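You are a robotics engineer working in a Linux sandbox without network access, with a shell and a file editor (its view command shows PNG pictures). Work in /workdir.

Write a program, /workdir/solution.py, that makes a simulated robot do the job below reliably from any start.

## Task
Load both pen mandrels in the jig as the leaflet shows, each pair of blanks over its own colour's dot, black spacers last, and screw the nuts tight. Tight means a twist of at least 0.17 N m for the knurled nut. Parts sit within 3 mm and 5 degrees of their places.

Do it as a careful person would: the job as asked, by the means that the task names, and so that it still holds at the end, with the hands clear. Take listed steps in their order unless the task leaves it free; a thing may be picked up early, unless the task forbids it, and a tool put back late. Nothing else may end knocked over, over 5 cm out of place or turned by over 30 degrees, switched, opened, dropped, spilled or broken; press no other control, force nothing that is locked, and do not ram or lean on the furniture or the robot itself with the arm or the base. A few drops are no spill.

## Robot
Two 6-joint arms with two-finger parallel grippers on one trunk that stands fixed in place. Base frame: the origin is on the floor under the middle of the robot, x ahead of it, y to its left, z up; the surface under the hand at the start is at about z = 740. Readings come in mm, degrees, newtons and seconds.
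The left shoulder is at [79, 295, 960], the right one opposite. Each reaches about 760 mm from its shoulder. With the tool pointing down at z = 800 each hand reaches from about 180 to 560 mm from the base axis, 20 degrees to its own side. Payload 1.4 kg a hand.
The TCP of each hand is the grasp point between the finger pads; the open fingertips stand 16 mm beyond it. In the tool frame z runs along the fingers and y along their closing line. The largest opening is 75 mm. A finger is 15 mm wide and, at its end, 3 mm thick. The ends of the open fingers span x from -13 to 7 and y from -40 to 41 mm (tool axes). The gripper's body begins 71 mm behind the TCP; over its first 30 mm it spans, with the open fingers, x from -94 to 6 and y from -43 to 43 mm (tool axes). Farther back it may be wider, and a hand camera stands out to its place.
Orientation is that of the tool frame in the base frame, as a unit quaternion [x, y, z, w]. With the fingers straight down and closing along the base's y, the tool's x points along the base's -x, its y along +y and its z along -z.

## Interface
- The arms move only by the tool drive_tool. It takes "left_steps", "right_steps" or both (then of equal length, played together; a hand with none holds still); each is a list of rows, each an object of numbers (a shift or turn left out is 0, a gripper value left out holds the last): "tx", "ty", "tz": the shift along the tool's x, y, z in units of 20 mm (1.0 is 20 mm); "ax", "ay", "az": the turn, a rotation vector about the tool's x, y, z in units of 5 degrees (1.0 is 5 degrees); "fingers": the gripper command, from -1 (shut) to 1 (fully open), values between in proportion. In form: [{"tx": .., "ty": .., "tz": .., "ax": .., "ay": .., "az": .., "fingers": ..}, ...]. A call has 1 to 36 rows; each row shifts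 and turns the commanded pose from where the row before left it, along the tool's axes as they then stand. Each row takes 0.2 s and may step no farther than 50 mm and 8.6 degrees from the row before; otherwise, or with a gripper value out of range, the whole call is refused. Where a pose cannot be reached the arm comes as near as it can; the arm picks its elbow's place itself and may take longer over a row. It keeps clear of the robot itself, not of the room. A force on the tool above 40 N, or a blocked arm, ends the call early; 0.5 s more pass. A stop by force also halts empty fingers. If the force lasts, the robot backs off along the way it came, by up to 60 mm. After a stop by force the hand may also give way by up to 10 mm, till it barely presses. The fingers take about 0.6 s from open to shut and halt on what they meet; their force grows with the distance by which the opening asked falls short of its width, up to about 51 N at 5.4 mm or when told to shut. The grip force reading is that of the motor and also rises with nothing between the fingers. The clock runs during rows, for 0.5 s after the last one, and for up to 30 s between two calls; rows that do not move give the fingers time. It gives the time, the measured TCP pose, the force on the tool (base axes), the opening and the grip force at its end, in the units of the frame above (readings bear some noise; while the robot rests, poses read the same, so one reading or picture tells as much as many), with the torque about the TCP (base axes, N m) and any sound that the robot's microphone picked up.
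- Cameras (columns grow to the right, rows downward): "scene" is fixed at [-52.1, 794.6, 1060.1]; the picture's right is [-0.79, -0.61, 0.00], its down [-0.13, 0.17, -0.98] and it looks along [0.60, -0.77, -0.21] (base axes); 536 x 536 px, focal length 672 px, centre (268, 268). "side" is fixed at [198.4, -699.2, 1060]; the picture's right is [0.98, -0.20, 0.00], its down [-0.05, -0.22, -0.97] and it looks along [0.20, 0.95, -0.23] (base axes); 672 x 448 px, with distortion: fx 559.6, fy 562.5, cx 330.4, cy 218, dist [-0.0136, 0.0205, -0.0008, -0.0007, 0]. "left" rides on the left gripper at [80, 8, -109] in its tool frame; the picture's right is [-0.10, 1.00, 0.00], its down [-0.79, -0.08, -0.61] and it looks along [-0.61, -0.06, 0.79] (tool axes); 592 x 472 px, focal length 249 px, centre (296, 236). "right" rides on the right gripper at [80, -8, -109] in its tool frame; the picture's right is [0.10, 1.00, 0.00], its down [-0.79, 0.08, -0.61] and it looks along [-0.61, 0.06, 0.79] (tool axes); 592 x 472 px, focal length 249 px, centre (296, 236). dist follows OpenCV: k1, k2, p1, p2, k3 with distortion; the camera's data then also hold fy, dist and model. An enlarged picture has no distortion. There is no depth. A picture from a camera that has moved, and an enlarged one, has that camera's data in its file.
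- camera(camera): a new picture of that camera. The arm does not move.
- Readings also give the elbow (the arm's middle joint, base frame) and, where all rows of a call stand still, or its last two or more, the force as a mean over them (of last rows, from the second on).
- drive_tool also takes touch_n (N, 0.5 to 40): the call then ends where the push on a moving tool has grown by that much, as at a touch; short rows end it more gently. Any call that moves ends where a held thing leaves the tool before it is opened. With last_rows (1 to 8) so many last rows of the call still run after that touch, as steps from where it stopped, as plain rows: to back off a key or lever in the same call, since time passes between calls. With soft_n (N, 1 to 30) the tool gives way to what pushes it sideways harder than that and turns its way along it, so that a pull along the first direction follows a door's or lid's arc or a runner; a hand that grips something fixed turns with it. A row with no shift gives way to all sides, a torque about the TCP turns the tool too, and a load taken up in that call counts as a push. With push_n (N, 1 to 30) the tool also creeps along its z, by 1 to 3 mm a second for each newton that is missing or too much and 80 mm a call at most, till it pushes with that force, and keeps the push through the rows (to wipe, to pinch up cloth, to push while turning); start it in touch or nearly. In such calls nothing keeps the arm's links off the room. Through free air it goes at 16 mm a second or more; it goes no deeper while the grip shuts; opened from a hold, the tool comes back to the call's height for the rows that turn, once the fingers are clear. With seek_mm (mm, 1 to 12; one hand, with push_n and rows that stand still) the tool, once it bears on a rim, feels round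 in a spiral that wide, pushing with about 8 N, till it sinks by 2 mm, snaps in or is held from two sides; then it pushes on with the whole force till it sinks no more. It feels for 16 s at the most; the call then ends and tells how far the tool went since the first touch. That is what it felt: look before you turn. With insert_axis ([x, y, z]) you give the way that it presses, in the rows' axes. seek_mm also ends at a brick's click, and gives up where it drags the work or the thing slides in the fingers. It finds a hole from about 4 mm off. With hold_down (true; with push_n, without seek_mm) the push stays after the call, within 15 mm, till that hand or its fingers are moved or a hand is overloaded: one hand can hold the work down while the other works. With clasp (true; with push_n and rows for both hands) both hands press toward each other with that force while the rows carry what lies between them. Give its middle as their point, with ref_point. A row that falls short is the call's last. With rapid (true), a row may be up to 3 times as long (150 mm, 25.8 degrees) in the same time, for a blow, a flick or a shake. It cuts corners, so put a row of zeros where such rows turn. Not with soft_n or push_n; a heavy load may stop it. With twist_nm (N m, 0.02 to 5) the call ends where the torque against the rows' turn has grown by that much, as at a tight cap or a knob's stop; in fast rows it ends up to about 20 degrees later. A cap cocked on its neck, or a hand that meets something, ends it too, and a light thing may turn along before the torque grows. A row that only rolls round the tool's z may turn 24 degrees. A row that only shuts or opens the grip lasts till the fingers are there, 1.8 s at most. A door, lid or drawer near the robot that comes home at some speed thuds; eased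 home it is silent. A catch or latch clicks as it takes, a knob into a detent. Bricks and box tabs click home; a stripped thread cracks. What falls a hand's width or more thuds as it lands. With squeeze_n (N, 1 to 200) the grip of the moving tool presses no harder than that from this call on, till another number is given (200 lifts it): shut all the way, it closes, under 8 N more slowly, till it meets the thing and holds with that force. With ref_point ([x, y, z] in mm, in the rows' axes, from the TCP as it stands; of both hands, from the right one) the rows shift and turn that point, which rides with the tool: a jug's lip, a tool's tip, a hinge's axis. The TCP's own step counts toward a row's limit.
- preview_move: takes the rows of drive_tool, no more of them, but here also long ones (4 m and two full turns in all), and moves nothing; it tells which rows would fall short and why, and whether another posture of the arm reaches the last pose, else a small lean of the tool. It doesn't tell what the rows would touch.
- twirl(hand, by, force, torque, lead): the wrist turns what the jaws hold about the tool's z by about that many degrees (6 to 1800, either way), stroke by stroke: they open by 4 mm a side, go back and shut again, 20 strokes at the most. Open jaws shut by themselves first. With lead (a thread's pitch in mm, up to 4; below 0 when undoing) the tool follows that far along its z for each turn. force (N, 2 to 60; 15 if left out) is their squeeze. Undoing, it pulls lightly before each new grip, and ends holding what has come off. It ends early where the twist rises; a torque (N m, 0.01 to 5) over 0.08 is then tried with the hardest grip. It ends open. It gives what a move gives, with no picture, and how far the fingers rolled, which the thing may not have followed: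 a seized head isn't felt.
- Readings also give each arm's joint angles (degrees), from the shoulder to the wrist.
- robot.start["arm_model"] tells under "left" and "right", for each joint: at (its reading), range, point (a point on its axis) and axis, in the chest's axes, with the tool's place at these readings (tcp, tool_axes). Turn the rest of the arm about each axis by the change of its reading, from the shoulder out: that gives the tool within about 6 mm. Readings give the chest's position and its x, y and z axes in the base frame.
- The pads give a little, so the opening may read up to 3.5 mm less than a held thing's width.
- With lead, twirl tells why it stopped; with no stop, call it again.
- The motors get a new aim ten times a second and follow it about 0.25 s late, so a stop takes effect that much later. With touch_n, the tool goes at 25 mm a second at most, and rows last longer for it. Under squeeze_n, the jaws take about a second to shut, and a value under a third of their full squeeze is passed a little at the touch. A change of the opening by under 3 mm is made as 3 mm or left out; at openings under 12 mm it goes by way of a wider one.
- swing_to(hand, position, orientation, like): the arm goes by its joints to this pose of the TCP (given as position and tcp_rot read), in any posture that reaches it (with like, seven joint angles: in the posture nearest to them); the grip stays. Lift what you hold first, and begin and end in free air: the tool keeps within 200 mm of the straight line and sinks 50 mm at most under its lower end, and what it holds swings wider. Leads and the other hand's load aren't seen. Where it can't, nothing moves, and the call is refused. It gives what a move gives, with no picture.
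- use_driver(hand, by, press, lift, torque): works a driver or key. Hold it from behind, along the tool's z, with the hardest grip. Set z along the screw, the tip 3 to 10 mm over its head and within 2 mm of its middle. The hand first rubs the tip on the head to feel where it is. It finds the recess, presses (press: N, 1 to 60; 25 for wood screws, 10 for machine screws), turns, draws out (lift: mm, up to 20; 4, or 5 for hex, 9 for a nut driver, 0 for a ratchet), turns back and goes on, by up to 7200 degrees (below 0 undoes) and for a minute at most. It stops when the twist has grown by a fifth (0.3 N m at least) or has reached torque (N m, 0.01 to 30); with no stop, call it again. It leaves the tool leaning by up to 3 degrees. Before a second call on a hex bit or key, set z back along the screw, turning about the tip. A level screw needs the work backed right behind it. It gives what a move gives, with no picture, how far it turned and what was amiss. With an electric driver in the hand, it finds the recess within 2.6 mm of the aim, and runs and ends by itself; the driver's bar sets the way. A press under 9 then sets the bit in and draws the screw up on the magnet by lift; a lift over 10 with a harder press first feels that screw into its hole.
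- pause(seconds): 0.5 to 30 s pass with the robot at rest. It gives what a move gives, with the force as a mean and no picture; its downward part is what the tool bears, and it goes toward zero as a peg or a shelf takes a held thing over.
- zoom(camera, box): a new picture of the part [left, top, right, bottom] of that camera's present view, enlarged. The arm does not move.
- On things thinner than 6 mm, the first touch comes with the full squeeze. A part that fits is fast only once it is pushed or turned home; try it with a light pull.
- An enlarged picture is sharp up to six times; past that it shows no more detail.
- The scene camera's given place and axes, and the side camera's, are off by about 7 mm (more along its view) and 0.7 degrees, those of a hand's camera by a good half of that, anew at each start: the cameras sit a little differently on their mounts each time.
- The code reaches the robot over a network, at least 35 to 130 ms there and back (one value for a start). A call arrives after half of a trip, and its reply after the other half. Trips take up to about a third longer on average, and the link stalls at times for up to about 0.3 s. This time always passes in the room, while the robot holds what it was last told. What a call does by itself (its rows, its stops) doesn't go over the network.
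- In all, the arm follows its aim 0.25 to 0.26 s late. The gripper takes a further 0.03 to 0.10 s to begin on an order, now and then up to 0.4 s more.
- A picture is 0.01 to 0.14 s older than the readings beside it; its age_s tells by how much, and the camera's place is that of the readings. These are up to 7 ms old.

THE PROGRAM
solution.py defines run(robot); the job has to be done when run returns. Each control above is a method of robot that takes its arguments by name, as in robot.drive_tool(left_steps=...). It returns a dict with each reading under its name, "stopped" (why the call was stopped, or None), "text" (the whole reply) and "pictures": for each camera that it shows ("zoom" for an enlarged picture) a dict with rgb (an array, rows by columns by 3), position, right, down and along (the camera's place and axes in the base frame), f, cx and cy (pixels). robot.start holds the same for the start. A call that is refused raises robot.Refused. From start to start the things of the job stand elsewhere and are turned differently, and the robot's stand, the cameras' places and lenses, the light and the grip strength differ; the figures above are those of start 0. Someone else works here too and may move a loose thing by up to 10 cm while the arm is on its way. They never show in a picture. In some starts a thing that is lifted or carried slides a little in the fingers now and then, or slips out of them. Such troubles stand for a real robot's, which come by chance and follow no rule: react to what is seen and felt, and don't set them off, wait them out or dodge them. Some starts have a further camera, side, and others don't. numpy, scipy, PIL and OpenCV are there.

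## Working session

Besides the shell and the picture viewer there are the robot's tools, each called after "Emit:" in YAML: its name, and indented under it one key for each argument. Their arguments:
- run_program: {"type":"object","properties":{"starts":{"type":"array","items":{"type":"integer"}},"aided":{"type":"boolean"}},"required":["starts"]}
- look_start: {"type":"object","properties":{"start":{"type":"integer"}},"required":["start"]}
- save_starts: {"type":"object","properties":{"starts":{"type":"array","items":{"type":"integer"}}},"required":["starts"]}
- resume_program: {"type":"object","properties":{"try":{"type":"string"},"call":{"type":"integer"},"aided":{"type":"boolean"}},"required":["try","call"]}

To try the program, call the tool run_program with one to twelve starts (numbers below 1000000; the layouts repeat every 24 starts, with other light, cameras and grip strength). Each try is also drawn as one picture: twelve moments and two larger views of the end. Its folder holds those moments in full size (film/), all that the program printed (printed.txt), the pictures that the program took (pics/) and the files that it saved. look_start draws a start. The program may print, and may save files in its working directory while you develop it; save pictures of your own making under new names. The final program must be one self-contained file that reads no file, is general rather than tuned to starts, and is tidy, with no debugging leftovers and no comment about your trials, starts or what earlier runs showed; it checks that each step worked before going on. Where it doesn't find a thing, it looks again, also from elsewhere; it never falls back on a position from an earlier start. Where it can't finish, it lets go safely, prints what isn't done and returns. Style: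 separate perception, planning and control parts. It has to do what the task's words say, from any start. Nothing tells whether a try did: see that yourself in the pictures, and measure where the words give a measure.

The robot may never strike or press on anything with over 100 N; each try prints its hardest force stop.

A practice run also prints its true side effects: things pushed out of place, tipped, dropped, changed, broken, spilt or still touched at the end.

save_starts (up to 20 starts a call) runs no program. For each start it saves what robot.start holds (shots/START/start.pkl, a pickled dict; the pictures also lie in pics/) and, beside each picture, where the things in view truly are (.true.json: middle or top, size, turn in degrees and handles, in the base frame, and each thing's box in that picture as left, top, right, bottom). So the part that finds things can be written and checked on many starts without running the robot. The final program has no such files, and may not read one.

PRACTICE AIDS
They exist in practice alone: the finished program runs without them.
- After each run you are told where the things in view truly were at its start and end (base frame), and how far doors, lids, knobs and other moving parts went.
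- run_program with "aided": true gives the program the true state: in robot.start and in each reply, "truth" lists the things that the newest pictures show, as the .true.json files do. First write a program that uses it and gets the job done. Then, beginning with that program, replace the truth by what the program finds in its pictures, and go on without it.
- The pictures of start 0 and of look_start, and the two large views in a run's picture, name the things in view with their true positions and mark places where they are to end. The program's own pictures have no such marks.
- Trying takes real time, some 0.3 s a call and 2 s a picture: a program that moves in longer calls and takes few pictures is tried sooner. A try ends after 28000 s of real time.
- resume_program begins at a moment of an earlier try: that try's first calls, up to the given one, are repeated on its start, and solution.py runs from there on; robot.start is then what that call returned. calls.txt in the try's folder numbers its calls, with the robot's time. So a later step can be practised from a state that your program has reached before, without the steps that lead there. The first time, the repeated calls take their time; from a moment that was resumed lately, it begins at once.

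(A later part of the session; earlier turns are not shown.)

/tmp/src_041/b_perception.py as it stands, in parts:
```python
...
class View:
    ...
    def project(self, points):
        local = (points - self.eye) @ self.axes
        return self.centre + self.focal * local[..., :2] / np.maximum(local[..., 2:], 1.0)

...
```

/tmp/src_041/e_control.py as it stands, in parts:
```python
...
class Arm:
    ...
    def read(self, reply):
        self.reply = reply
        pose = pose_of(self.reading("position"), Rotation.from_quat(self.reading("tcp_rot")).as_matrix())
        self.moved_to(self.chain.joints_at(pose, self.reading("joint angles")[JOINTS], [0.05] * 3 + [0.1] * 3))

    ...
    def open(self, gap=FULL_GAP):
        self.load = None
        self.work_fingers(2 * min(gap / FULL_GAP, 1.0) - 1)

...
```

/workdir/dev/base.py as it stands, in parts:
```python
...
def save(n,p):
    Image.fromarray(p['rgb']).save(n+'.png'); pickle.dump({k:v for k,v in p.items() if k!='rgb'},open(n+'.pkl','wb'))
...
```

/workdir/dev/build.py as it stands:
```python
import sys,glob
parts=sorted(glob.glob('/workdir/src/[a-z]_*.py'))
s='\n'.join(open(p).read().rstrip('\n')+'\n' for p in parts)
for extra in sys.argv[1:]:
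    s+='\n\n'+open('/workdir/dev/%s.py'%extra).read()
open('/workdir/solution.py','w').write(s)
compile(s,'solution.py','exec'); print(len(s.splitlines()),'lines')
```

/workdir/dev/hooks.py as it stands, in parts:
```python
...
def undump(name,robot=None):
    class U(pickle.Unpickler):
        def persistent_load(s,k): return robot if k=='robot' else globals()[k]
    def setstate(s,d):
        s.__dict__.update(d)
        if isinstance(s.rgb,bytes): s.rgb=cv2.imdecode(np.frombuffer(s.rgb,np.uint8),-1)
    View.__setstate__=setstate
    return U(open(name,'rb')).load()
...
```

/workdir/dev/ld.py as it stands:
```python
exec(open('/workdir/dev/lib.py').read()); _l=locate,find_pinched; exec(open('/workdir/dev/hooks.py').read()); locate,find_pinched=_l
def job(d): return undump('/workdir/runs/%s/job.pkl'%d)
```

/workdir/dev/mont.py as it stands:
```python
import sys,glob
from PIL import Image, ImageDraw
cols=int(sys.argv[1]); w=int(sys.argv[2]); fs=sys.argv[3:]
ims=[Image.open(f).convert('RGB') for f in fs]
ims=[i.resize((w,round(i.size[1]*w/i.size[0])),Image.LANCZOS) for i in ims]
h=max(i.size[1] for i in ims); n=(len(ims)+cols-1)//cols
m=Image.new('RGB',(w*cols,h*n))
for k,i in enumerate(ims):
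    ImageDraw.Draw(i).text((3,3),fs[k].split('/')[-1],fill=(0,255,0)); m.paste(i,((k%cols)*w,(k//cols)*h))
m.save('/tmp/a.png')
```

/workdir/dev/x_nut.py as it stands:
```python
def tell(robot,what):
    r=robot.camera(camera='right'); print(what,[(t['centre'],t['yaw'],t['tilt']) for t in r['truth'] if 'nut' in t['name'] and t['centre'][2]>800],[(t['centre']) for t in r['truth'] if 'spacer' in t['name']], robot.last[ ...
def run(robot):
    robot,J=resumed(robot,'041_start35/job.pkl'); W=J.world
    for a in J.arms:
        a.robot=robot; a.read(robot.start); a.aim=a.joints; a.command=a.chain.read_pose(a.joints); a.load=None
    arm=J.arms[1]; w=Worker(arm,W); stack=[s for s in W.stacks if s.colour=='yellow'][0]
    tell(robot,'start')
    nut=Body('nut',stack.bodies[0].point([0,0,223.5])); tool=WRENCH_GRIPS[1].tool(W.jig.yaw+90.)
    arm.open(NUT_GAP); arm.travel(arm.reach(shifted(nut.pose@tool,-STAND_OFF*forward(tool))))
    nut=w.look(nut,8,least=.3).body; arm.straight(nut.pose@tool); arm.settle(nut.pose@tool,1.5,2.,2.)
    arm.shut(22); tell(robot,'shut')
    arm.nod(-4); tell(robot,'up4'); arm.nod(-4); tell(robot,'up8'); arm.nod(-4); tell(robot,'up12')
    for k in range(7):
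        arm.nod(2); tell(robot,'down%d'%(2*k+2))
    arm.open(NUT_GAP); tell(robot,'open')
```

Emit:
resume_program:
  try: "041_start35"
  call: 1235
  aided: true

```text
start 35: the program crashed; ended at 2062 s after 1 calls; force stops 0; side effects: none; picture: runs/042_start35/film.png
truly, at the start (base frame, mm): pen mandrel middle [436.0, 250.0, 871.0], turned -90.0 degrees; steel bushing middle [569.0, -19.0, 745.0], turned -83.0 degrees; purple pen blank middle [304.0, -138.0, 765.0], turned -109.0 degrees; brass bushing middle [232.0, -175.0, 746.0], turned -163.0 degrees; purple pen blank middle [504.0, 359.0, 765.0], turned 124.0 degrees; steel bushing middle [344.0, -231.0, 745.0], turned -106.0 degrees; black spacer middle [402.0, -216.0, 748.0], turned -76.0 degrees; pen mandrel middle [504.0, 250.0, 871.0], turned -90.0 degrees; steel bushing middle [360.0, 213.0, 745.0], turned -87.0 degrees; yellow pen blank middle [576.0, 324.0, 765.0], turned 21.0 degrees; brass bushing middle [330.0, -75.0, 746.0], turned 177.0 degrees; yellow pen blank middle [321.0, -16.0, 765.0], turned -30.0 degrees; steel bushing middle [490.0, -196.0, 745.0], turned 123.0 degrees; black spacer middle [531.0, -67.0, 748.0], turned -29.0 degrees; knurled nut middle [368.0, -122.0, 745.0], turned -87.0 degrees; knurled nut middle [595.0, -115.0, 745.0], turned -150.0 degrees
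truly, at the end (base frame, mm): pen mandrel middle [440.0, 55.0, 871.0], turned -89.0 degrees; steel bushing middle [440.0, -55.0, 952.0], turned -107.0 degrees; purple pen blank middle [440.0, 55.0, 922.0], turned 0.0 degrees; brass bushing middle [440.0, 55.0, 891.0], turned 37.0 degrees; purple pen blank middle [440.0, 55.0, 860.0], turned 93.0 degrees; steel bushing middle [440.0, -55.0, 829.0], turned -107.0 degrees; black spacer middle [440.0, -55.0, 965.0], turned -55.0 degrees; pen mandrel middle [440.0, -55.0, 871.0], turned -148.0 degrees; steel bushing middle [440.0, 55.0, 829.0], turned -96.0 degrees; yellow pen blank middle [440.0, -55.0, 922.0], turned 90.0 degrees; brass bushing middle [440.0, -55.0, 891.0], turned -121.0 degrees; yellow pen blank middle [440.0, -55.0, 860.0], turned -85.0 degrees; steel bushing middle [440.0, 55.0, 952.0], turned -143.0 degrees; black spacer middle [440.0, 55.0, 966.0], turned -61.0 degrees; knurled nut middle [440.0, -55.0, 979.0], turned 111.0 degrees; knurled nut middle [595.0, -115.0, 745.0], turned -150.0 degrees
Traceback (most recent call last):
  File "solution.py", line 3121, in run
    tell(robot,'start')
    ~~~~^^^^^^^^^^^^^^^
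  File "solution.py", line 3115, in tell
    r=robot.camera(camera='right'); print(what,[(t['centre'],t['yaw'],t['tilt']) for t in r['truth'] if 'nut' in t['name'] and t['centre'][2]>800],[(t['centre']) for t in r['truth'] if 'spacer' in t['name']], r['right_position'],r['right_wrist_force'])
                                                                                                                                                                                                                 ~^^^^^^^^^^^^^^^^^^
KeyError: 'right_position'
```

```bash
cd /workdir; sed -i "s/, r\['right_position'\],r\['right_wrist_force'\])/, robot.last['right_position'],robot.last['right_wrist_force'])/" dev/x_nut.py; python3 dev/build.py hooks x_nut; sed -n 2p dev/x_nut.py | cut -c1-300
```

```text
3129 lines
    r=robot.camera(camera='right'); print(what,[(t['centre'],t['yaw'],t['tilt']) for t in r['truth'] if 'nut' in t['name'] and t['centre'][2]>800],[(t['centre']) for t in r['truth'] if 'spacer' in t['name']], robot.last['right_position'],robot.last['right_wrist_force'])
```

Emit:
resume_program:
  try: "041_start35"
  call: 1235
  aided: true

```text
start 35: the program ran to its end; ended at 2095 s after 31 calls; force stops 0; side effects: none; picture: runs/043_start35/film.png
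truly, at the start (base frame, mm): pen mandrel middle [436.0, 250.0, 871.0], turned -90.0 degrees; steel bushing middle [569.0, -19.0, 745.0], turned -83.0 degrees; purple pen blank middle [304.0, -138.0, 765.0], turned -109.0 degrees; brass bushing middle [232.0, -175.0, 746.0], turned -163.0 degrees; purple pen blank middle [504.0, 359.0, 765.0], turned 124.0 degrees; steel bushing middle [344.0, -231.0, 745.0], turned -106.0 degrees; black spacer middle [402.0, -216.0, 748.0], turned -76.0 degrees; pen mandrel middle [504.0, 250.0, 871.0], turned -90.0 degrees; steel bushing middle [360.0, 213.0, 745.0], turned -87.0 degrees; yellow pen blank middle [576.0, 324.0, 765.0], turned 21.0 degrees; brass bushing middle [330.0, -75.0, 746.0], turned 177.0 degrees; yellow pen blank middle [321.0, -16.0, 765.0], turned -30.0 degrees; steel bushing middle [490.0, -196.0, 745.0], turned 123.0 degrees; black spacer middle [531.0, -67.0, 748.0], turned -29.0 degrees; knurled nut middle [368.0, -122.0, 745.0], turned -87.0 degrees; knurled nut middle [595.0, -115.0, 745.0], turned -150.0 degrees
truly, at the end (base frame, mm): pen mandrel middle [440.0, 55.0, 871.0], turned -89.0 degrees; steel bushing middle [440.0, -55.0, 952.0], turned -107.0 degrees; purple pen blank middle [440.0, 55.0, 922.0], turned 0.0 degrees; brass bushing middle [440.0, 55.0, 891.0], turned 37.0 degrees; purple pen blank middle [440.0, 55.0, 860.0], turned 93.0 degrees; steel bushing middle [440.0, -55.0, 829.0], turned -108.0 degrees; black spacer middle [440.0, -55.0, 965.0], turned -55.0 degrees; pen mandrel middle [440.0, -55.0, 871.0], turned -148.0 degrees; steel bushing middle [440.0, 55.0, 829.0], turned -96.0 degrees; yellow pen blank middle [440.0, -55.0, 922.0], turned 90.0 degrees; brass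 bushing middle [440.0, -55.0, 891.0], turned -122.0 degrees; yellow pen blank middle [440.0, -55.0, 860.0], turned -85.0 degrees; steel bushing middle [440.0, 55.0, 952.0], turned -143.0 degrees; black spacer middle [440.0, 55.0, 966.0], turned -61.0 degrees; knurled nut middle [441.0, -55.0, 979.0], turned 113.0 degrees; knurled nut middle [595.0, -115.0, 745.0], turned -150.0 degrees
start [([440.0, -55.0, 979.0], 111.0, 180)] [[440.0, -55.0, 965.0], [440.0, 55.0, 966.0]] [443.3, -106.5, 988.4] [3.4, 1.2, 0.7]
  see 1 nut [ 1.04 -1.56 -1.4 ] [-0. -0.  0.] 0.67
shut [([442.0, -55.0, 979.0], 113.0, 180)] [[442.0, -55.0, 966.0], [440.0, 55.0, 966.0]] [444.6, -61.3, 975.9] [-2.0, 0.2, 0.2]
up4 [([442.0, -55.0, 980.0], 113.0, 180)] [[442.0, -55.0, 966.0], [440.0, 55.0, 966.0]] [444.1, -61.6, 977.4] [1.0, 0.4, -0.2]
up8 [([442.0, -55.0, 981.0], 113.0, 180)] [[441.0, -55.0, 966.0], [440.0, 55.0, 966.0]] [444.0, -61.7, 977.7] [1.1, 0.1, -0.4]
up12 [([442.0, -55.0, 981.0], 113.0, 180)] [[441.0, -55.0, 966.0], [440.0, 55.0, 966.0]] [443.9, -61.5, 978.4] [1.5, 0.4, -0.3]
down2 [([442.0, -55.0, 981.0], 113.0, 180)] [[441.0, -55.0, 966.0], [440.0, 55.0, 966.0]] [444.0, -61.6, 977.2] [-1.6, -1.1, -0.1]
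down4 [([442.0, -55.0, 979.0], 113.0, 179)] [[442.0, -55.0, 966.0], [440.0, 55.0, 966.0]] [444.1, -61.5, 975.2] [-1.7, 0.6, 3.1]
down6 [([442.0, -55.0, 979.0], 113.0, 180)] [[442.0, -55.0, 966.0], [440.0, 55.0, 966.0]] [444.4, -61.7, 975.2] [-3.2, 0.2, 1.1]
down8 [([442.0, -55.0, 979.0], 113.0, 180)] [[442.0, -55.0, 966.0], [440.0, 55.0, 966.0]] [444.5, -61.6, 975.2] [-2.7, -1.1, 1.8]
down10 [([442.0, -54.0, 979.0], 113.0, 180)] [[442.0, -54.0, 966.0], [440.0, 55.0, 966.0]] [444.6, -61.5, 975.1] [-2.8, -1.5, 2.3]
down12 [([442.0, -54.0, 979.0], 113.0, 180)] [[442.0, -54.0, 966.0], [440.0, 55.0, 966.0]] [444.6, -61.6, 975.0] [-2.4, -0.4, 2.5]
down14 [([442.0, -54.0, 979.0], 113.0, 180)] [[442.0, -54.0, 966.0], [440.0, 55.0, 966.0]] [444.7, -61.7, 975.0] [-1.0, -0.8, 1.5]
open [([441.0, -55.0, 979.0], 113.0, 180)] [[440.0, -55.0, 965.0], [440.0, 55.0, 966.0]] [444.8, -61.6, 973.2] [-1.1, -0.6, 0.6]
```

```bash
cd /workdir; sed -n 1,330p src/b_perception.py
```

```text
# ======================================================================================
# Perception
# ======================================================================================

def sample(image, pixels):
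    """The image's values at any array of pixel places; zero outside of it."""
    flat = pixels.reshape(-1, 2).astype(np.float32)
    count = len(flat)
    width = max(1, min(count, 4096))
    padded = np.zeros((count + -count % width, 2), np.float32)
    padded[:count] = flat
    values = cv2.remap(image, padded.reshape(-1, width, 2), None, cv2.INTER_LINEAR)
    return values.reshape(len(padded), -1)[:count].reshape(pixels.shape[:-1] + image.shape[2:])


class Edges:
    """Strength and direction of the colour edges in an image."""

    def __init__(self, rgb, mask):
        self.colour = cv2.GaussianBlur(np.log(rgb.astype(np.float32) + 20), (0, 0), 1.0)
        across = cv2.Sobel(self.colour, -1, 1, 0, scale=1 / 8)
        down = cv2.Sobel(self.colour, -1, 0, 1, scale=1 / 8)
        add = np.ones((1, 3), np.float32)
        xx, yy, xy = (cv2.transform(p, add) for p in (across * across, down * down, across * down))
        self.tensor = np.dstack([xx, yy, xy])
        self.noise = float(max(6 * np.median((xx + yy)[::5, ::5]), 2e-4))
        self.direction = np.dstack([xx - yy, 2 * xy]) / (xx + yy + self.noise)[..., None]
        if mask is not None:
            self.direction[mask > 0] = 0

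    def agreement(self, pixels, normals):
        """Near 1 where an edge runs across the normal, near 0 on plain or jumbled ground."""
        seen, x, y = sample(self.direction, pixels), normals[..., 0], normals[..., 1]
        return seen[..., 0] * (x * x - y * y) + seen[..., 1] * 2 * x * y

    def nearest(self, pixels, normals, reach):
        """How far along each normal the next edge lies, and how clear it is."""
        steps = np.arange(-reach, reach + 0.01, 0.5)
        tensor = sample(self.tensor, pixels[:, None] + normals[:, None] * steps[:, None])
        x, y = normals[:, :1], normals[:, 1:]
        slope = np.sqrt(np.maximum(0, tensor[..., 0] * x * x + tensor[..., 1] * y * y
                                   + 2 * tensor[..., 2] * x * y))
        peaks = np.zeros_like(slope)
        inner = slope[:, 1:-1]
        peaks[:, 1:-1] = inner * ((inner >= slope[:, :-2]) & (inner > slope[:, 2:]))
        merit = peaks / (peaks + 2 * self.noise ** 0.5) * np.exp(-0.85 * (steps / reach) ** 2)
        best, rows = np.clip(merit.argmax(1), 1, len(steps) - 2), np.arange(len(pixels))
        a, b, c = (slope[rows, best + k] for k in (-1, 0, 1))
        between = np.clip(0.5 * (a - c) / np.minimum(a - 2 * b + c, -1e-9), -1, 1)
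        power = peaks[rows, best] ** 2
        return steps[best] + 0.5 * between, power / (power + self.noise)


class View:
    """A picture with the pose of its camera; `mask` is set where the hand hides the scene."""

    def __init__(self, picture):
        self.rgb = np.asarray(picture["rgb"])
        self.focal = picture["f"]
        self.centre = np.array([picture["cx"], picture["cy"]]) - 0.5
        self.pose = pose_of(picture["position"],
                            turned(turn_of(np.c_[picture["right"], picture["down"], picture["along"]])))
        self.mask = None

    eye = property(lambda self: self.pose[:3, 3])
    axes = property(lambda self: self.pose[:3, :3])
    size = property(lambda self: np.array(self.rgb.shape[1::-1]))

    @cached_property
    def edges(self):
        return Edges(self.rgb, self.mask)

    def forget(self):
        self.__dict__.pop("edges", None)

    def cut(self, points, border=25):
        """The part of the view round these points; None if few of them are in it."""
        shown = self.shows(points)
        if shown.mean() < 0.3:
            return None
        pixels = self.project(points[shown])
        low = np.maximum(pixels.min(0) - border, 0).astype(int)
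        window = tuple(slice(low[k], int(pixels[:, k].max() + border)) for k in (1, 0))
        part = copy(self)
        part.forget()
        part.rgb, part.centre = self.rgb[window], self.centre - low
        part.mask = None if self.mask is None else self.mask[window].copy()
        return part

    def reduced(self, share):
        """The same view with fewer pixels."""
        small, size = copy(self), np.round(self.size * share).astype(int)
        small.forget()
        small.rgb = cv2.resize(self.rgb, size, interpolation=cv2.INTER_AREA)
        small.mask = None if self.mask is None else cv2.resize(self.mask, size, interpolation=cv2.INTER_AREA)
        small.focal, small.centre = self.focal * size[0] / self.size[0], (self.centre + 0.5) * size / self.size - 0.5
        return small

    def hide(self, points):
        """Mask what lies behind the hull of these points."""
        if self.mask is None:
            self.mask = np.zeros(self.rgb.shape[:2], np.uint8)
        if self.depth(points).min() > 10:
            cv2.fillConvexPoly(self.mask, cv2.convexHull(self.project(points).astype(np.int32)), 255)

    def depth(self, points):
        return (points - self.eye) @ self.axes[:, 2]

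    def project(self, points):
        local = (points - self.eye) @ self.axes
        return self.centre + self.focal * local[..., :2] / np.maximum(local[..., 2:], 1.0)

    def ray(self, pixels):
        slope = (np.asarray(pixels, float) - self.centre) / self.focal
        return np.concatenate([slope, np.ones_like(slope[..., :1])], -1) @ self.axes.T

    def at_height(self, pixels, height):
        ray = self.ray(pixels)
        return self.eye + ray * (height - self.eye[2]) / np.minimum(ray[..., 2:], -1e-3)

    def open_at(self, pixels):
        inside = ((pixels > 2) & (pixels < self.size - 3)).all(-1)
        return inside if self.mask is None else inside & (sample(self.mask, pixels) == 0)

    def shows(self, points):
        return self.open_at(self.project(points)) & (self.depth(points) > 20)

    def trace(self, points, tangents):
        """Pixels and normals of a contour."""
        pixels = self.project(points)
        along = unit(self.project(points + 0.05 * tangents) - pixels)
        return pixels, np.stack([-along[..., 1], along[..., 0]], -1)


# ---- Contours: points with tangents in a thing's own axes, as seen from an eye ---------

def arc(radius, height, count, middle=0.0, half=180.0, centre=(0.0, 0.0)):
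    angle = np.radians(middle + half * (2 * (np.arange(count) + 0.5) / count - 1))
    cos, sin = np.cos(angle), np.sin(angle)
    return np.c_[centre[0] + radius * cos, centre[1] + radius * sin, np.full(count, height),
                 -sin, cos, np.zeros(count)]


def line(start, end, count):
    start, way = np.array(start, float), np.subtract(end, start)
    share = (np.arange(count)[:, None] + 0.5) / count
    return np.c_[start + way * share, np.tile(unit(way), (count, 1))]


def flanks(radius, low, high, eye, count):
    """The two lines that bound a cylinder."""
    half = np.arccos(min(1.0, radius / np.hypot(*eye[:2])))
    angles = np.arctan2(eye[1], eye[0]) + np.array([-half, half])
    return [line([x, y, low], [x, y, high], count)
            for x, y in zip(radius * np.cos(angles), radius * np.sin(angles))]


def polygon(flat, sides, centre=(0.0, 0.0)):
    """Corners of a regular polygon that has a side facing along y."""
    angle = np.pi / 2 + (np.arange(sides) + 0.5) * 2 * np.pi / sides
    return centre + np.c_[np.cos(angle), np.sin(angle)] * flat / np.cos(np.pi / sides)


def prism(corners, low, high, eye, count, upright, rounding=0.0):
    """The visible rims and the bounding edges of a prism."""
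    following = np.roll(corners, -1, 0)
    way = following - corners
    facing = (eye[0] - corners[:, 0]) * way[:, 1] - (eye[1] - corners[:, 1]) * way[:, 0] > 0
    lines = []
    for i, (a, b) in enumerate(zip(corners, following)):
        lines += [line([*a, z], [*b, z], count)
                  for z, exposed in ((high, eye[2] > high), (low, eye[2] < low))
                  if exposed or facing[i]]
        if facing[i] != facing[i - 1]:
            a = a - rounding * unit(a)
            lines.append(line([*a, low], [*a, high], upright))
    return lines


def rims(profile, eye, count):
    """The edges of a turned shape that face the eye; its profile runs outward, up and inward."""
    faces, lines = unit(np.diff(profile, axis=0)), []
    for corner, pair in zip(profile[1:], zip(faces, faces[1:])):
        ring = arc(*corner, count)
        sight = unit(eye - ring[:, :3])
        outward = sight[:, 0] * ring[:, 4] - sight[:, 1] * ring[:, 3]
        lines.append(ring[np.maximum(*[rise * outward - run * sight[:, 2] for run, rise in pair]) > 0.03])
    return lines


def outer_lines(profile, eye, count):
    """The lines that bound a slender turned shape on both sides."""
    side = unit(np.cross(UP, eye))
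    return [line(sign * r * side + low * UP, sign * s * side + high * UP, count)
            for (r, low), (s, high) in zip(profile, profile[1:]) for sign in (-1, 1)]


def outline(corners, eye, spacing):
    """The lines that bound a convex shape."""
    rays = corners - eye
    ahead = unit(rays.mean(0))
    flat = rays @ np.linalg.svd(ahead[None])[2][1:].T / (rays @ ahead)[:, None]
    ring = corners[cv2.convexHull(flat.astype(np.float32), returnPoints=False).ravel()]
    counts = (np.linalg.norm(np.roll(ring, -1, 0) - ring, axis=1) / spacing).astype(int)
    return [line(a, b, count) for a, b, count in zip(ring, np.roll(ring, -1, 0), counts) if count > 1]


def part_contour(kind, eye, detail):
    radius, height = PARTS[kind]
    toward = bearing(eye)
    if kind in BLANKS and detail > 2:
        side, end = BLANK_CHAMFERS
        section = np.array([(x * a, y * b) for x, y in product((1, -1), repeat=2)
                            for a, b in ((radius, radius - side), (radius - side, radius))])
        lines = outline(np.vstack([np.c_[section * (1 - inset / radius), np.full(8, z)] for inset, z
                                   in ((end, 0), (0, end), (0, height - end), (end, height))]), eye, 1.3)
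    elif kind in BLANKS:
        lines = prism(polygon(radius, 4), 0.1, height - 0.1, eye, 4 * detail, 9 * detail, 0.4)
    elif detail > 2:
        inner, low, high = radius - CHAMFERS[kind], CHAMFERS[kind], height - CHAMFERS[kind]
        lines = flanks(radius, low, high, eye, 4 * detail) + rims(
            [(0, 0), (inner, 0), (radius, low), (radius, high), (inner, height), (0, height)], eye, 16 * detail)
    else:
        half = np.degrees(np.arccos(min(1.0, radius / np.hypot(*eye[:2]))))
        lines = flanks(radius, 0.5, height - 0.5, eye, 4 * detail)
        for z, exposed in ((height - 0.15, eye[2] > height), (0.15, eye[2] < 0)):
            lines.append(arc(radius - 0.15, z, 20 * detail) if exposed
                         else arc(radius - 0.15, z, 10 * detail, toward, half))
    for z, inward in ((height, -0.85), (0.0, 0.85)):
        steepness = (z - eye[2]) * np.sign(inward) / np.hypot(*eye[:2])
        if steepness > 0.04 and detail == 1:
            lines.append(arc((BORE + BORE_MOUTH) / 2, z + inward / 2, 8))
        elif steepness > 0.04:
            lines += [arc(BORE_MOUTH, z, 6 * detail)] + [arc(BORE, z + inward, 3 * detail, toward + 180, 70)] * int(steepness > 0.2)
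    return lines


def tip_contour(eye, detail, bare):
    """The upper end of a mandrel, down to the height bare."""
    shoulder = MANDREL - THREAD
    thread = [(3.0 if k % 2 else 2.47, MANDREL - 1.1 - k * PITCH / 2) for k in range(28, -1, -1)]
    lines = outer_lines(thread, eye, 1) + outer_lines([thread[-1], (1.92, MANDREL)], eye, detail)
    lines += rims([thread[-1], (1.92, MANDREL), (0, MANDREL)], eye, 6 * detail)
    lines.append(arc(ROD_RADIUS, shoulder, 5 * detail, bearing(eye), 70))
    if bare < shoulder - 3:
        lines += flanks(ROD_RADIUS, bare, shoulder, eye, int((shoulder - bare) * detail / 3))
    return lines


def raised_contour(eye, detail, kind, low):
    """A part that sits on a mandrel from the height low on."""
    return [edge + np.r_[low * UP, 0, 0, 0] for edge in part_contour(kind, eye - low * UP, detail)]


def collar_contour(eye, detail, sunk=0.0):
    """A mandrel's hexagon, less what is sunk in a socket, with a piece of its rod."""
    corners, lines = polygon(COLLAR_FLAT, 6), flanks(ROD_RADIUS, COLLAR_TOP + 2, COLLAR_TOP + 24, eye, 5 * detail)
    lines += [edge for edge in prism(corners, SHANK + 0.5 + sunk, COLLAR_TOP - 2, eye, 2 * detail, 6 * detail)
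              if not sunk or edge[-1, 2] > SHANK + 1 + sunk]
    return lines + [edge for edge in prism(corners * 0.84, COLLAR_TOP - 0.1, COLLAR_TOP, eye, 2 * detail, 1)
                    if len(edge) > 1 and edge[0, 2] > COLLAR_TOP - 0.05]


def shank_contour(eye, detail):
    """A mandrel's hexagon and the taper under it."""
    return (collar_contour(eye, detail) + [arc(SHANK_END, 0.3, 6 * detail, bearing(eye), 80)]
            + outer_lines([(SHANK_END, 1), (SHANK_RADIUS - 0.1, SHANK - 5)], eye, 10 * detail))


def rod_contour(eye, detail, middle):
    """A piece of a mandrel's bare rod."""
    return flanks(ROD_RADIUS, middle - 13, middle + 13, eye, 10 * detail)


def socket_contour(eye, detail):
    """The chamfered mouth of a socket, with its dot."""
    lines = [arc(DOT_RADIUS, 0, 10 * detail, centre=(-DOT_OFFSET, 0))]
    for flat, z in ((SOCKET_MOUTH, 0.0), (SOCKET_MOUTH - 2, -2.0)):
        corners = polygon(flat, 6)
        lines += [line([*a, z], [*b, z], 3 * detail) for a, b in zip(corners, np.roll(corners, -1, 0))
                  if z == 0 or unit(a + b) @ unit(eye[:2]) < -0.3]
    return lines


def jig_contour(eye, detail):
    x, y = JIG_HALF
    z = JIG_HEIGHT - 0.8
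    lines = [line([s * x, 4 - y, z], [s * x, y - 4, z], 12 * detail) for s in (-1, 1)]
    for side in (-1, 1):
        lines.append(line([4 - x, side * y, z], [x - 4, side * y, z], 6 * detail))
        lines.append(arc(DOT_RADIUS, JIG_HEIGHT, 12 * detail, centre=(-DOT_OFFSET, side * SOCKET_OFFSET)))
        corners = polygon(SOCKET_MOUTH, 6, np.array([0, side * SOCKET_OFFSET]))
        lines += [line([*a, JIG_HEIGHT], [*b, JIG_HEIGHT], 2 * detail)
                  for a, b in zip(corners, np.roll(corners, -1, 0))]
    return lines


def whole(body, eye, detail):
    if body.kind == "jig":
        return jig_contour(eye, detail)
    if body.kind == "socket":
        return socket_contour(eye, detail)
    if body.kind == "mandrel":
        return flanks(ROD_RADIUS, COLLAR_TOP + 3, MANDREL - THREAD, eye, 12 * detail)
    return part_contour(body.kind, eye, detail)


def contour(body, eye, detail=1):
    """Points and tangents, in the base frame, of the edges that a body shows to an eye."""
    eye = body.local(eye)
    lines = np.vstack(body.feature(eye, detail) if body.feature else whole(body, eye, detail))
    return body.point(lines[:, :3]), lines[:, 3:] @ body.axes.T


def collar_of(mandrel, sunk=0.0):
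    return replace(mandrel, feature=partial(collar_contour, sunk=sunk), pivot=60.0)


def shank_of(mandrel):
    return replace(mandrel, feature=shank_contour, pivot=45.0)


def rod_of(mandrel, middle):
    return replace(mandrel, feature=partial(rod_contour, middle=middle), pivot=middle)


# ---- Matching contours with pictures ---------------------------------------------------

def match(body, view, detail=1, least=0.6):
```

```bash
cd /workdir; grep -n "^def \|^class " src/b_perception.py | sed -n '22,80p' | tr '\n' ' '; echo; sed -n '/^def colour_of/,/^def find_jig/p' src/b_perception.py | head -150
```

```text
316:def collar_of(mandrel, sunk=0.0): 320:def shank_of(mandrel): 324:def rod_of(mandrel, middle): 330:def match(body, view, detail=1, least=0.6): 339:def fit(body, views, spread, reaches=(4, 3, 2, 2), detail=2): 372:def slide(body, view, radius, scales=(1.0,), turns=((0, 0, 0),), detail=1): 391:def locate(body, view, radius, turning=(0, 0, 0), farther=0.03, tipping=0.0): 418:def looks_black(mandrel, view): 425:def pinched(mandrel, pinch, hinge, held_at, swing=0.0, spin=0.0): 432:def freedom(mandrel, pinch, hinge, sideways): 441:def find_pinched(mandrel, pinch, hinge, view, holds, swings, spins): 463:def shows_bare_rod(mandrel, pinch, view): 470:class Fix: 483:def combined(fixes, blur=0.8): 496:def tint(colour): 502:def is_bare(light, yellow, purple): 507:def table_colour(view): 516:def colour_of(body, view): 532:def kinds_for(light, yellow, purple): 544:def ring_kernel(radius): 553:def round_marks(view, height, cell=0.8, range_=520.0): 586:def settle(body, view, slack=0.1): 599:def find_parts(view, least=0.6): 632:def find_patches(view): 655:def resting_poses(kind): 665:def identify(kind, view, place): 683:def agree(a, b): 691:def views_of(body, views): 696:def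 confirm(body, views, spread, reaches=(6, 4, 3, 2)): 705:def dots(view): 719:def find_jig(views): 736:def find_rods(views, count, cell=3.0): 755:def find_mandrels(views): 775:def find_clutter(views, explained, cell=4.0): 798:def find_fingertips(views, expected): 
def colour_of(body, view):
    """The tint of a part against the table round it."""
    radius, height = PARTS[body.kind]
    toward = bearing(body.local(view.eye))
    inside = np.vstack([arc((radius + BORE_MOUTH) / 2, height, 10)]
                       + [arc(radius * 0.9, height * z, 5, toward, 55) for z in (0.3, 0.5, 0.7)])
    pixels = view.project(body.point(inside[:, :3]))
    shown = view.open_at(pixels)
    own = np.median(sample(view.edges.colour, pixels[shown] if shown.any() else pixels), 0)
    table = table_colour(view)
    rim = view.project(body.at + np.vstack([arc(radius + gap, 0, 16)[:, :3] for gap in (5, 11)]))
    around = sample(view.edges.colour, rim)
    bare = is_bare(*tint(around - table))
    return (*tint(own - (np.median(around[bare], 0) if bare.sum() > 5 else table)), bare.mean())


def kinds_for(light, yellow, purple):
    if yellow > 0.38 and purple < 0.05:
        return ("brass", "nut", "yellow")
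    if purple > 0.17 and yellow < 0.2:
        return ("purple",)
    if abs(purple) < 0.14 and -0.25 < yellow < 0.33:
        return ("spacer",) if light < -0.8 else ("steel",)
    return ()


# ---- Finding the loose parts -----------------------------------------------------------

def ring_kernel(radius):
    """Weights that sum up the edge directions round a circle."""
    half = int(radius + 2)
    x, y = np.meshgrid(*[np.arange(-half, half + 1.0)] * 2)
    band = np.maximum(0, 1 - np.abs(np.hypot(x, y) - radius) / 1.2)
    angle = 2 * np.arctan2(y, x)
    return [(band * wave(angle) / band.sum()).astype(np.float32) for wave in (np.cos, np.sin)]


def round_marks(view, height, cell=0.8, range_=520.0):
    """Pixels where a bore or a small round face may lie on a level plane."""
    border = np.stack(np.meshgrid(*[np.linspace(0, n, 24) for n in view.size]), -1).reshape(-1, 2)
    ground = view.at_height(border, height)
    ground = ground[level_distance(ground, view.eye) < range_]
    if len(ground) < 20:
        return np.zeros((0, 2))
    xs, ys = (np.arange(ground[:, k].min() - 10, ground[:, k].max() + 10, cell) for k in (0, 1))
    corner = np.array([xs[0], ys[0], height]) - view.eye
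    lens = np.array([[view.focal, 0, view.centre[0]], [0, view.focal, view.centre[1]], [0, 0, 1]])
    warp = lens @ view.axes.T @ np.c_[[cell, 0, 0], [0, cell, 0], corner]
    plan = cv2.warpPerspective(cv2.GaussianBlur(view.rgb, (0, 0), 0.6), warp, (len(xs), len(ys)),
                               flags=cv2.INTER_LINEAR | cv2.WARP_INVERSE_MAP,
                               borderMode=cv2.BORDER_REPLICATE)
    colour = np.log(plan.astype(np.float32) + 20)
    across, down = (cv2.Sobel(colour, -1, *order, scale=1 / 8) for order in ((1, 0), (0, 1)))
    add = np.ones((1, 3), np.float32)
    xx, yy, xy = (cv2.transform(p, add) for p in (across * across, down * down, across * down))
    total = xx + yy + view.edges.noise * 1.5
    cos, sin = (xx - yy) / total, 2 * xy / total

    def rings(*radii):
        return np.max([cv2.filter2D(cos, -1, a) + cv2.filter2D(sin, -1, b)
                       for a, b in (ring_kernel(r / cell) for r in radii)], 0)

    bore, rim = rings(3.4, 4.4), rings(6.3, 7.5)
    merit = np.maximum(np.maximum(bore, rim), 0.65 * (bore + rim))
    rows, columns = np.nonzero((merit > 0.5) & (merit == cv2.dilate(merit, np.ones((11, 11)))))
    order = np.argsort(-merit[rows, columns])[:70]
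    places = np.c_[xs[columns], ys[rows], np.full(len(rows), height)][order]
    return view.project(places[view.shows(places) & (level_distance(places, view.eye) < range_)])


def settle(body, view, slack=0.1):
    """Fit a part in one view, letting its distance vary by the share slack, and rate it."""
    distance = np.linalg.norm(body.middle - view.eye)
    spread = [slack * distance] * 3 + [0, 0, 20 if body.kind in BLANKS else 0]
    detail = 1 if view.focal / distance < 3 else 2
    body = fit(body, [view], spread, (3, 2, 2), detail)
    body.score = match(body, view, 1, 0.75) or 0.0
    *colour, bare = colour_of(body, view)
    if body.kind not in kinds_for(*colour) or bare < 0.3:
        body.score = 0.0
    return body


def find_parts(view, least=0.6):
    """The parts that stand on the table in this view."""
    table, found = table_colour(view), []
    for pixel in round_marks(view, TABLE + 12):
        face = view.project(view.at_height(pixel, TABLE + 12) + arc(5.8, 0, 12)[:, :3])
        light, yellow, purple = tint(np.median(sample(view.edges.colour, face), 0) - table)
        kinds = kinds_for(light, yellow, purple)
        if kinds == ("steel",):
            kinds += ("spacer",)
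        if light > 0.1:                                  # a face that mirrors a lamp
            kinds = ("steel", "brass", "nut")
        tried = []
        for kind in kinds:
            height = PARTS[kind][1]
            body = Body(kind, view.at_height(pixel, TABLE + height) - height * UP)
            body = slide(body, view, 3, (0.92, 1.0, 1.08), np.outer(range(0, 90 if kind in BLANKS else 1, 10), UP))
            if body.score > least - 0.25:
                tried.append(settle(body, view))
        found += sorted(tried, key=lambda b: -b.score)[:1]
    kept = []
    for body in sorted(found, key=lambda b: -b.score):
        pixel = view.project(body.middle)
        place = view.at_height(pixel, TABLE + body.height / 2)
        scale = view.depth(place) / view.depth(body.middle)
        body.at = place - UP * body.height / 2
        if body.score > least and 0.8 < scale < 1.25 and all(
                level_distance(body.at, other.at) > 12 for other in kept):
            kept.append(body)
    return kept


# ---- Finding a thing that has gone astray -----------------------------------------------

def find_patches(view):
    """The small things that stand out from the table in a view, as (pixel, kinds that they may be)."""
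    contrast = np.abs(view.edges.colour - np.log(cv2.medianBlur(view.rgb, 81) + np.float32(20))).max(-1)
    light, yellow, purple = tint(view.edges.colour - table_colour(view))
    golden, violet = (yellow > 0.38) & (purple < 0.05), (purple > 0.17) & (yellow < 0.2)
    grey = (contrast > 0.14) & (cv2.dilate(np.uint8(golden | violet), np.ones((7, 7))) == 0)
    shown, bare, patches = view.mask == 0, is_bare(light, yellow, purple), []
    sharp = shown & (view.edges.tensor[..., :2].sum(-1) > 4 * view.edges.noise)
    for kinds, blobs in (("brass", "nut", "yellow"), golden), (("purple",), violet), (("steel", "spacer", "mandrel"), grey):
        count, labels = cv2.connectedComponents(cv2.morphologyEx(np.uint8(blobs & shown), cv2.MORPH_CLOSE, np.ones((5, 5))))
        for label in np.flatnonzero(np.bincount(labels[sharp], minlength=count)[1:] > 25) + 1:
            rows, columns = np.nonzero(labels == label)
            pixel = np.average(np.c_[columns, rows], 0, 0.001 + contrast[rows, columns] ** 2)
            area = len(rows) * (view.depth(view.at_height(pixel, TABLE)) / view.focal) ** 2
            box = tuple(slice(max(index.min() - 12, 0), index.max() + 13) for index in (rows, columns))
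            around = shown[box] & (labels[box] != label)
            ground = light[box][around & bare[box]]
            if (40 < area < 9000 and len(ground) > 0.4 * around.sum()
                    and (blobs is not grey or np.median(ground) - np.percentile(light[rows, columns], 8) > 0.33)):
                patches.append((pixel, kinds))
    return patches


def resting_poses(kind):
    """The ways in which a thing can rest at the origin of the table; one that lies has its y downward."""
    if kind == "mandrel":
        body, rest, angles = replace(shank_of(Body(kind, np.zeros(3))), pivot=59.0), COLLAR_FLAT, np.arange(0.0, 360, 8)
    else:
        body, rest, angles = Body(kind, np.zeros(3)), PARTS[kind][0], np.arange(0.0, 180, 10)
    lying = [body.moved(rest * UP - body.middle, turn_of(yawed(angle) @ turned([-90, 0, 0]))) for angle in angles]
    return lying + [body.moved(0.0, angle * UP) for angle in range(0, 90 if kind in BLANKS else 1 if kind in PARTS else 60, 10)]


def identify(kind, view, place):
```

```bash
cd /workdir; sed -n '330,416p;468,515p;683,703p' src/b_perception.py; cat > /tmp/v.py <<'EOF'
exec(open('/workdir/dev/ld.py').read())
ims=[]
for d,f,p in (('041_start25','review1',[465,-59,813]),('041_start31','review3',[396,-45,754]),('041_start47','review2',[497,19,754])):
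    shots=undump('/workdir/runs/%s/%s.pkl'%(d,f)); n=0
    for s in shots:
        v=s.view; u=v.project(np.array(p,float))
        if (u>60).all() and (u<v.size-60).all() and n<4:
            x,y=u.astype(int); ims.append(cv2.resize(v.rgb[max(y-60,0):y+60,x-60:x+60],(300,300),interpolation=cv2.INTER_CUBIC)[::-1,::-1]); n+=1
    ims+=[np.zeros((300,300,3),np.uint8)]*(4-n)
Image.fromarray(np.vstack([np.hstack(ims[k:k+4]) for k in range(0,12,4)])).save('/tmp/a.png')
EOF
python3 /tmp/v.py
```

```text
def match(body, view, detail=1, least=0.6):
    """How well the picture shows the body's contour; None if too little of it is in view."""
    points, tangents = contour(body, view.eye, detail)
    shown = view.shows(points)
    if shown.mean() < least:
        return None
    return float(view.edges.agreement(*view.trace(points, tangents))[shown].mean())


def fit(body, views, spread, reaches=(4, 3, 2, 2), detail=2):
    """Move a body so that its contour lies on the edges in the views.

    spread tells how far the pose may be off: three shifts and three turns about its middle, or rows of such.
    """
    spread = np.diag(spread) if np.ndim(spread) == 1 else spread
    firmness, moved = np.linalg.inv(spread.T @ spread + 1e-8 * np.eye(6)), np.zeros(6)
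    for reach in reaches:
        slopes, gaps, weights = [np.zeros((0, 6))], [[]], [[]]
        for view in views:
            points, tangents = contour(body, view.eye, detail)
            shown = view.shows(points)
            if shown.sum() < 6:
                continue
            points = points[shown]
            pixels, normals = view.trace(points, tangents[shown])
            gap, weight = view.edges.nearest(pixels, normals, reach)
            local = (points - view.eye) @ view.axes
            inward = -(normals * local[:, :2]).sum(1) / local[:, 2]
            shift = (np.c_[normals, inward] * view.focal / local[:, 2:]) @ view.axes.T
            slopes.append(np.c_[shift, np.radians(np.cross(points - body.middle, shift))])
            gaps.append(gap)
            weights.append(weight)
        slope, gap, weight = np.vstack(slopes), np.concatenate(gaps), np.concatenate(weights)
        step = np.zeros(6)
        for scale in (reach, reach / 2, reach / 3, reach / 3):
            trust = 0.3 * weight / (1 + ((gap - slope @ step) / scale) ** 2)
            step = np.linalg.solve((slope.T * trust) @ slope + firmness, (slope.T * trust) @ gap - firmness @ moved)
        moved += step
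        body = body.moved(step[:3], step[3:])
    return body


def slide(body, view, radius, scales=(1.0,), turns=((0, 0, 0),), detail=1):
    """Search radius pixels round the body's place in one view; scales move it along the line of sight."""
    steps = np.arange(-int(radius), int(radius) + 1)
    shifts = np.stack(np.meshgrid(steps, steps), -1).reshape(-1, 2).astype(np.float32)
    middle = view.project(body.middle)
    best = replace(body, score=-1.0)
    for turn in turns:
        trial = body.moved(0.0, turn)
        pixels, normals = view.trace(*contour(trial, view.eye, detail))
        for scale in scales:
            tried = (middle + (pixels - middle) * scale).astype(np.float32) + shifts[:, None]
            scores = view.edges.agreement(tried, normals.astype(np.float32)).mean(1)
            k = scores.argmax()
            if scores[k] > best.score:
                place = view.eye + view.ray(middle + shifts[k]) * view.depth(body.middle) / scale
                best = replace(trial.moved(place - body.middle), score=float(scores[k]))
    return best


def locate(body, view, radius, turning=(0, 0, 0), farther=0.03, tipping=0.0):
    """Find a body in a close view: within radius mm, a turn either way and a share of its distance."""
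    depth, turning = view.depth(body.middle), np.array(turning, float)
    turns = np.outer(evenly(np.linalg.norm(turning), 3.0), unit(turning))
    thread = body.kind == "mandrel" and (body.pivot or 0) > MANDREL - THREAD
    coarse = view.reduced(min(1.0, (6.0 if thread else 2.5) * depth / view.focal))
    scales = 1 + evenly(max(farther, 0.06 * (body.kind in BLANKS)), 0.015 if thread else 0.03)
    spread = [3, 3, 3, *np.maximum(np.minimum(np.abs(turning) / 2, 8), [tipping, tipping, 0])]
    firsts = [fit(slide(body, coarse, radius * coarse.focal / depth, scales, some, 2), [coarse], spread, (2, 2), 2)
              for some in np.array_split(turns, len(turns) // 8 * 2 + 1)]
    ray = (firsts[0].middle - view.eye) / view.depth(firsts[0].middle)
    starts = firsts + [first.moved((first.middle - view.eye) * ((depth + change) / view.depth(first.middle) - 1))
                       for first, change in product(firsts, (-2.5, 0, 2.5))]
    sides, rise = ((-0.4, 0.4), PITCH) if thread else ((0.0,), 0.5)
    best = replace(body, score=-1.0)
    for _ in range(4):                                   # a fit may lock onto a chamfer, or a thread's wrong turn
        found = [fit(start, [view], spread, (3, 2, 2) if thread else (4, 3, 2, 2), 3) for start in starts]
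        for trial in found:
            trial.score = match(trial, view, 3, 0.5) or 0.0
        before, best = best.score, max(found + [best], key=lambda trial: trial.score)
        if best.score < before + 0.015:
            break
        starts = [best.moved(view.axes @ [side, up * rise, 0] + ray * change) for side, up, change
                  in product(sides, (-1, 0, 1), (-2.2, 2.2) if thread else (-2.5, 0, 2.5))]
    return best


@dataclass
class Fix:
    """A body as one look found it; its place is less sure along the line of sight than across it."""
    body: Body
    sight: np.ndarray
    along: float = 1.0
    view: View = None

    def weight(self, blur):
        """blur is how far the hand's readings may have strayed since the look."""
        across, along = 0.12 ** 2 + blur ** 2, self.along ** 2 + blur ** 2
        return np.eye(3) / across + np.outer(self.sight, self.sight) * (1 / along - 1 / across)


def combined(fixes, blur=0.8):
    """The body of the last fix, moved to the place that fits them all."""
    weights = np.array([fix.weight(blur * (fix is not fixes[-1])) for fix in fixes])
    places = np.array([fix.body.middle for fix in fixes])
    trust = np.ones(len(fixes))
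    for _ in range(4):
        place = np.linalg.solve(np.einsum("n,nij->ij", trust, weights), np.einsum("n,nij,nj->i", trust, weights, places))
        trust = 1 / (1 + np.einsum("ni,nij,nj->n", places - place, weights, places - place) / 5)
    return fixes[-1].body.moved(place - places[-1])


# ---- Colours ---------------------------------------------------------------------------

def tint(colour):
    """Brightness, yellowness and purpleness of a colour given as logarithms over the table's."""
    red, green, blue = np.moveaxis(colour, -1, 0)
    return (red + green + blue) / 3, (red + green) / 2 - blue, (red + blue) / 2 - green


def is_bare(light, yellow, purple):
    """Whether a tint is that of the table, lit or in shade."""
    return (light > -0.58) & (np.abs(yellow) < 0.17) & (np.abs(purple) < 0.08)


def table_colour(view):
    """The commonest pale, plain colour in the view."""
    colour = view.edges.colour[::6, ::6].reshape(-1, 3)
    light, yellow, purple = tint(colour)
    plain = np.linalg.norm(view.edges.direction[::6, ::6], axis=-1).ravel() < 0.3
    pale = plain & (light > np.percentile(light, 90) - 0.45) & (yellow < 0.4) & (np.abs(purple) < 0.15)
    return np.median(colour[pale] if pale.sum() > 20 else colour, 0)


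def agree(a, b):
    """Whether two finds are the same thing in the same pose."""
    along = a.axes[:, 2] @ b.axes[:, 2]
    return a.kind == b.kind and level_distance(a.middle, b.middle) < 14 and (abs(along) if a.kind in PARTS else along) > 0.9


# ---- Finding the jig and the mandrels --------------------------------------------------

def views_of(body, views):
    cuts = [view.cut(contour(body, view.eye)[0]) for view in views]
    return [cut for cut in cuts if cut is not None]


def confirm(body, views, spread, reaches=(6, 4, 3, 2)):
    """Fit a body to all views that show it, and rate it by the better half of them."""
    cuts = views_of(body, views)
    body = fit(body, cuts, spread, reaches)
    scores = sorted(match(body, cut, 1, 0.3) or 0.0 for cut in cuts)
    body.score = float(np.mean(scores[len(scores) // 2:])) if scores else 0.0
    return body
```

View /tmp/a.png

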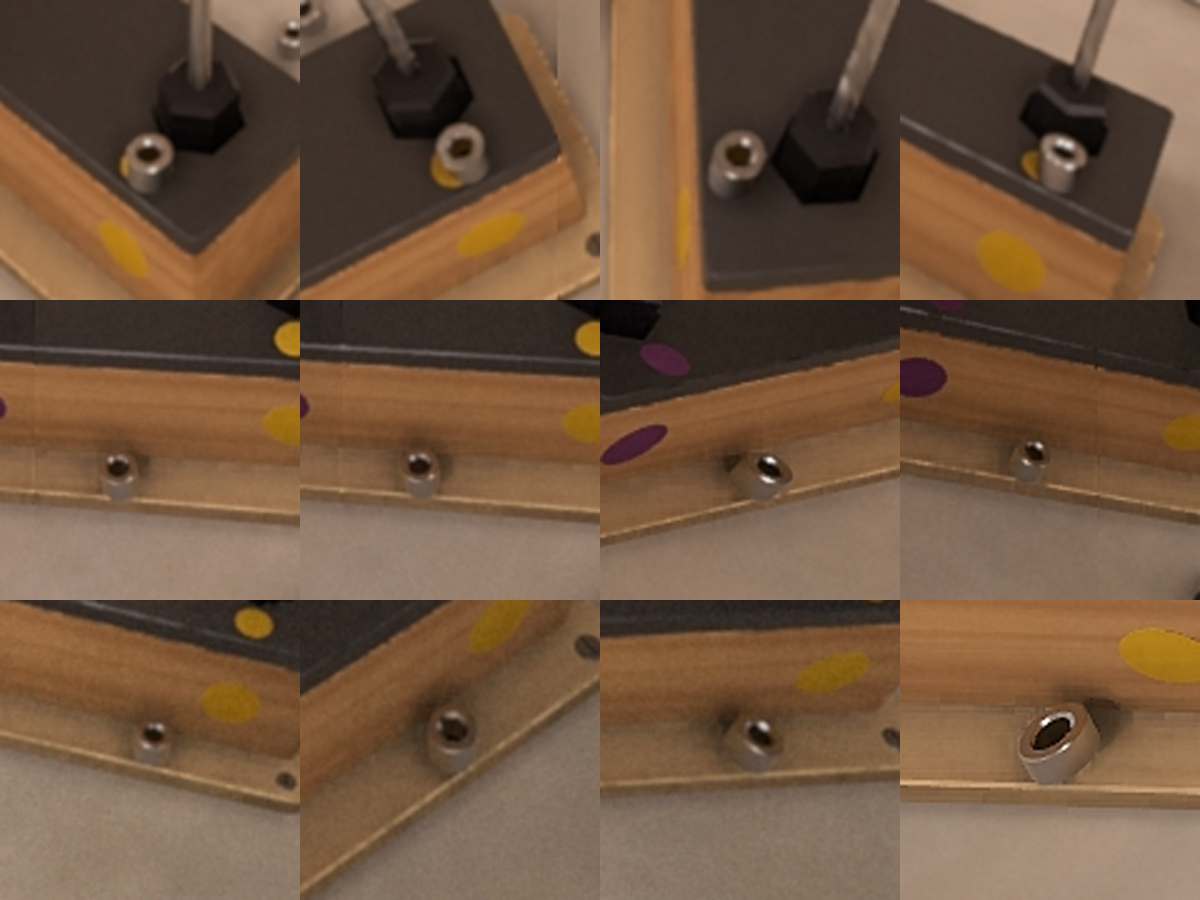

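```bash
cd /workdir/runs; python3 ../dev/mont.py 5 310 041_start33/see_{431,432,519,568,613}.jpg 041_start35/see_{242,251,390}.jpg 041_start45/see_{292,295}.jpg 041_start27/see_0{19,21,23,24,25}.jpg
```

```text
(no output)
```

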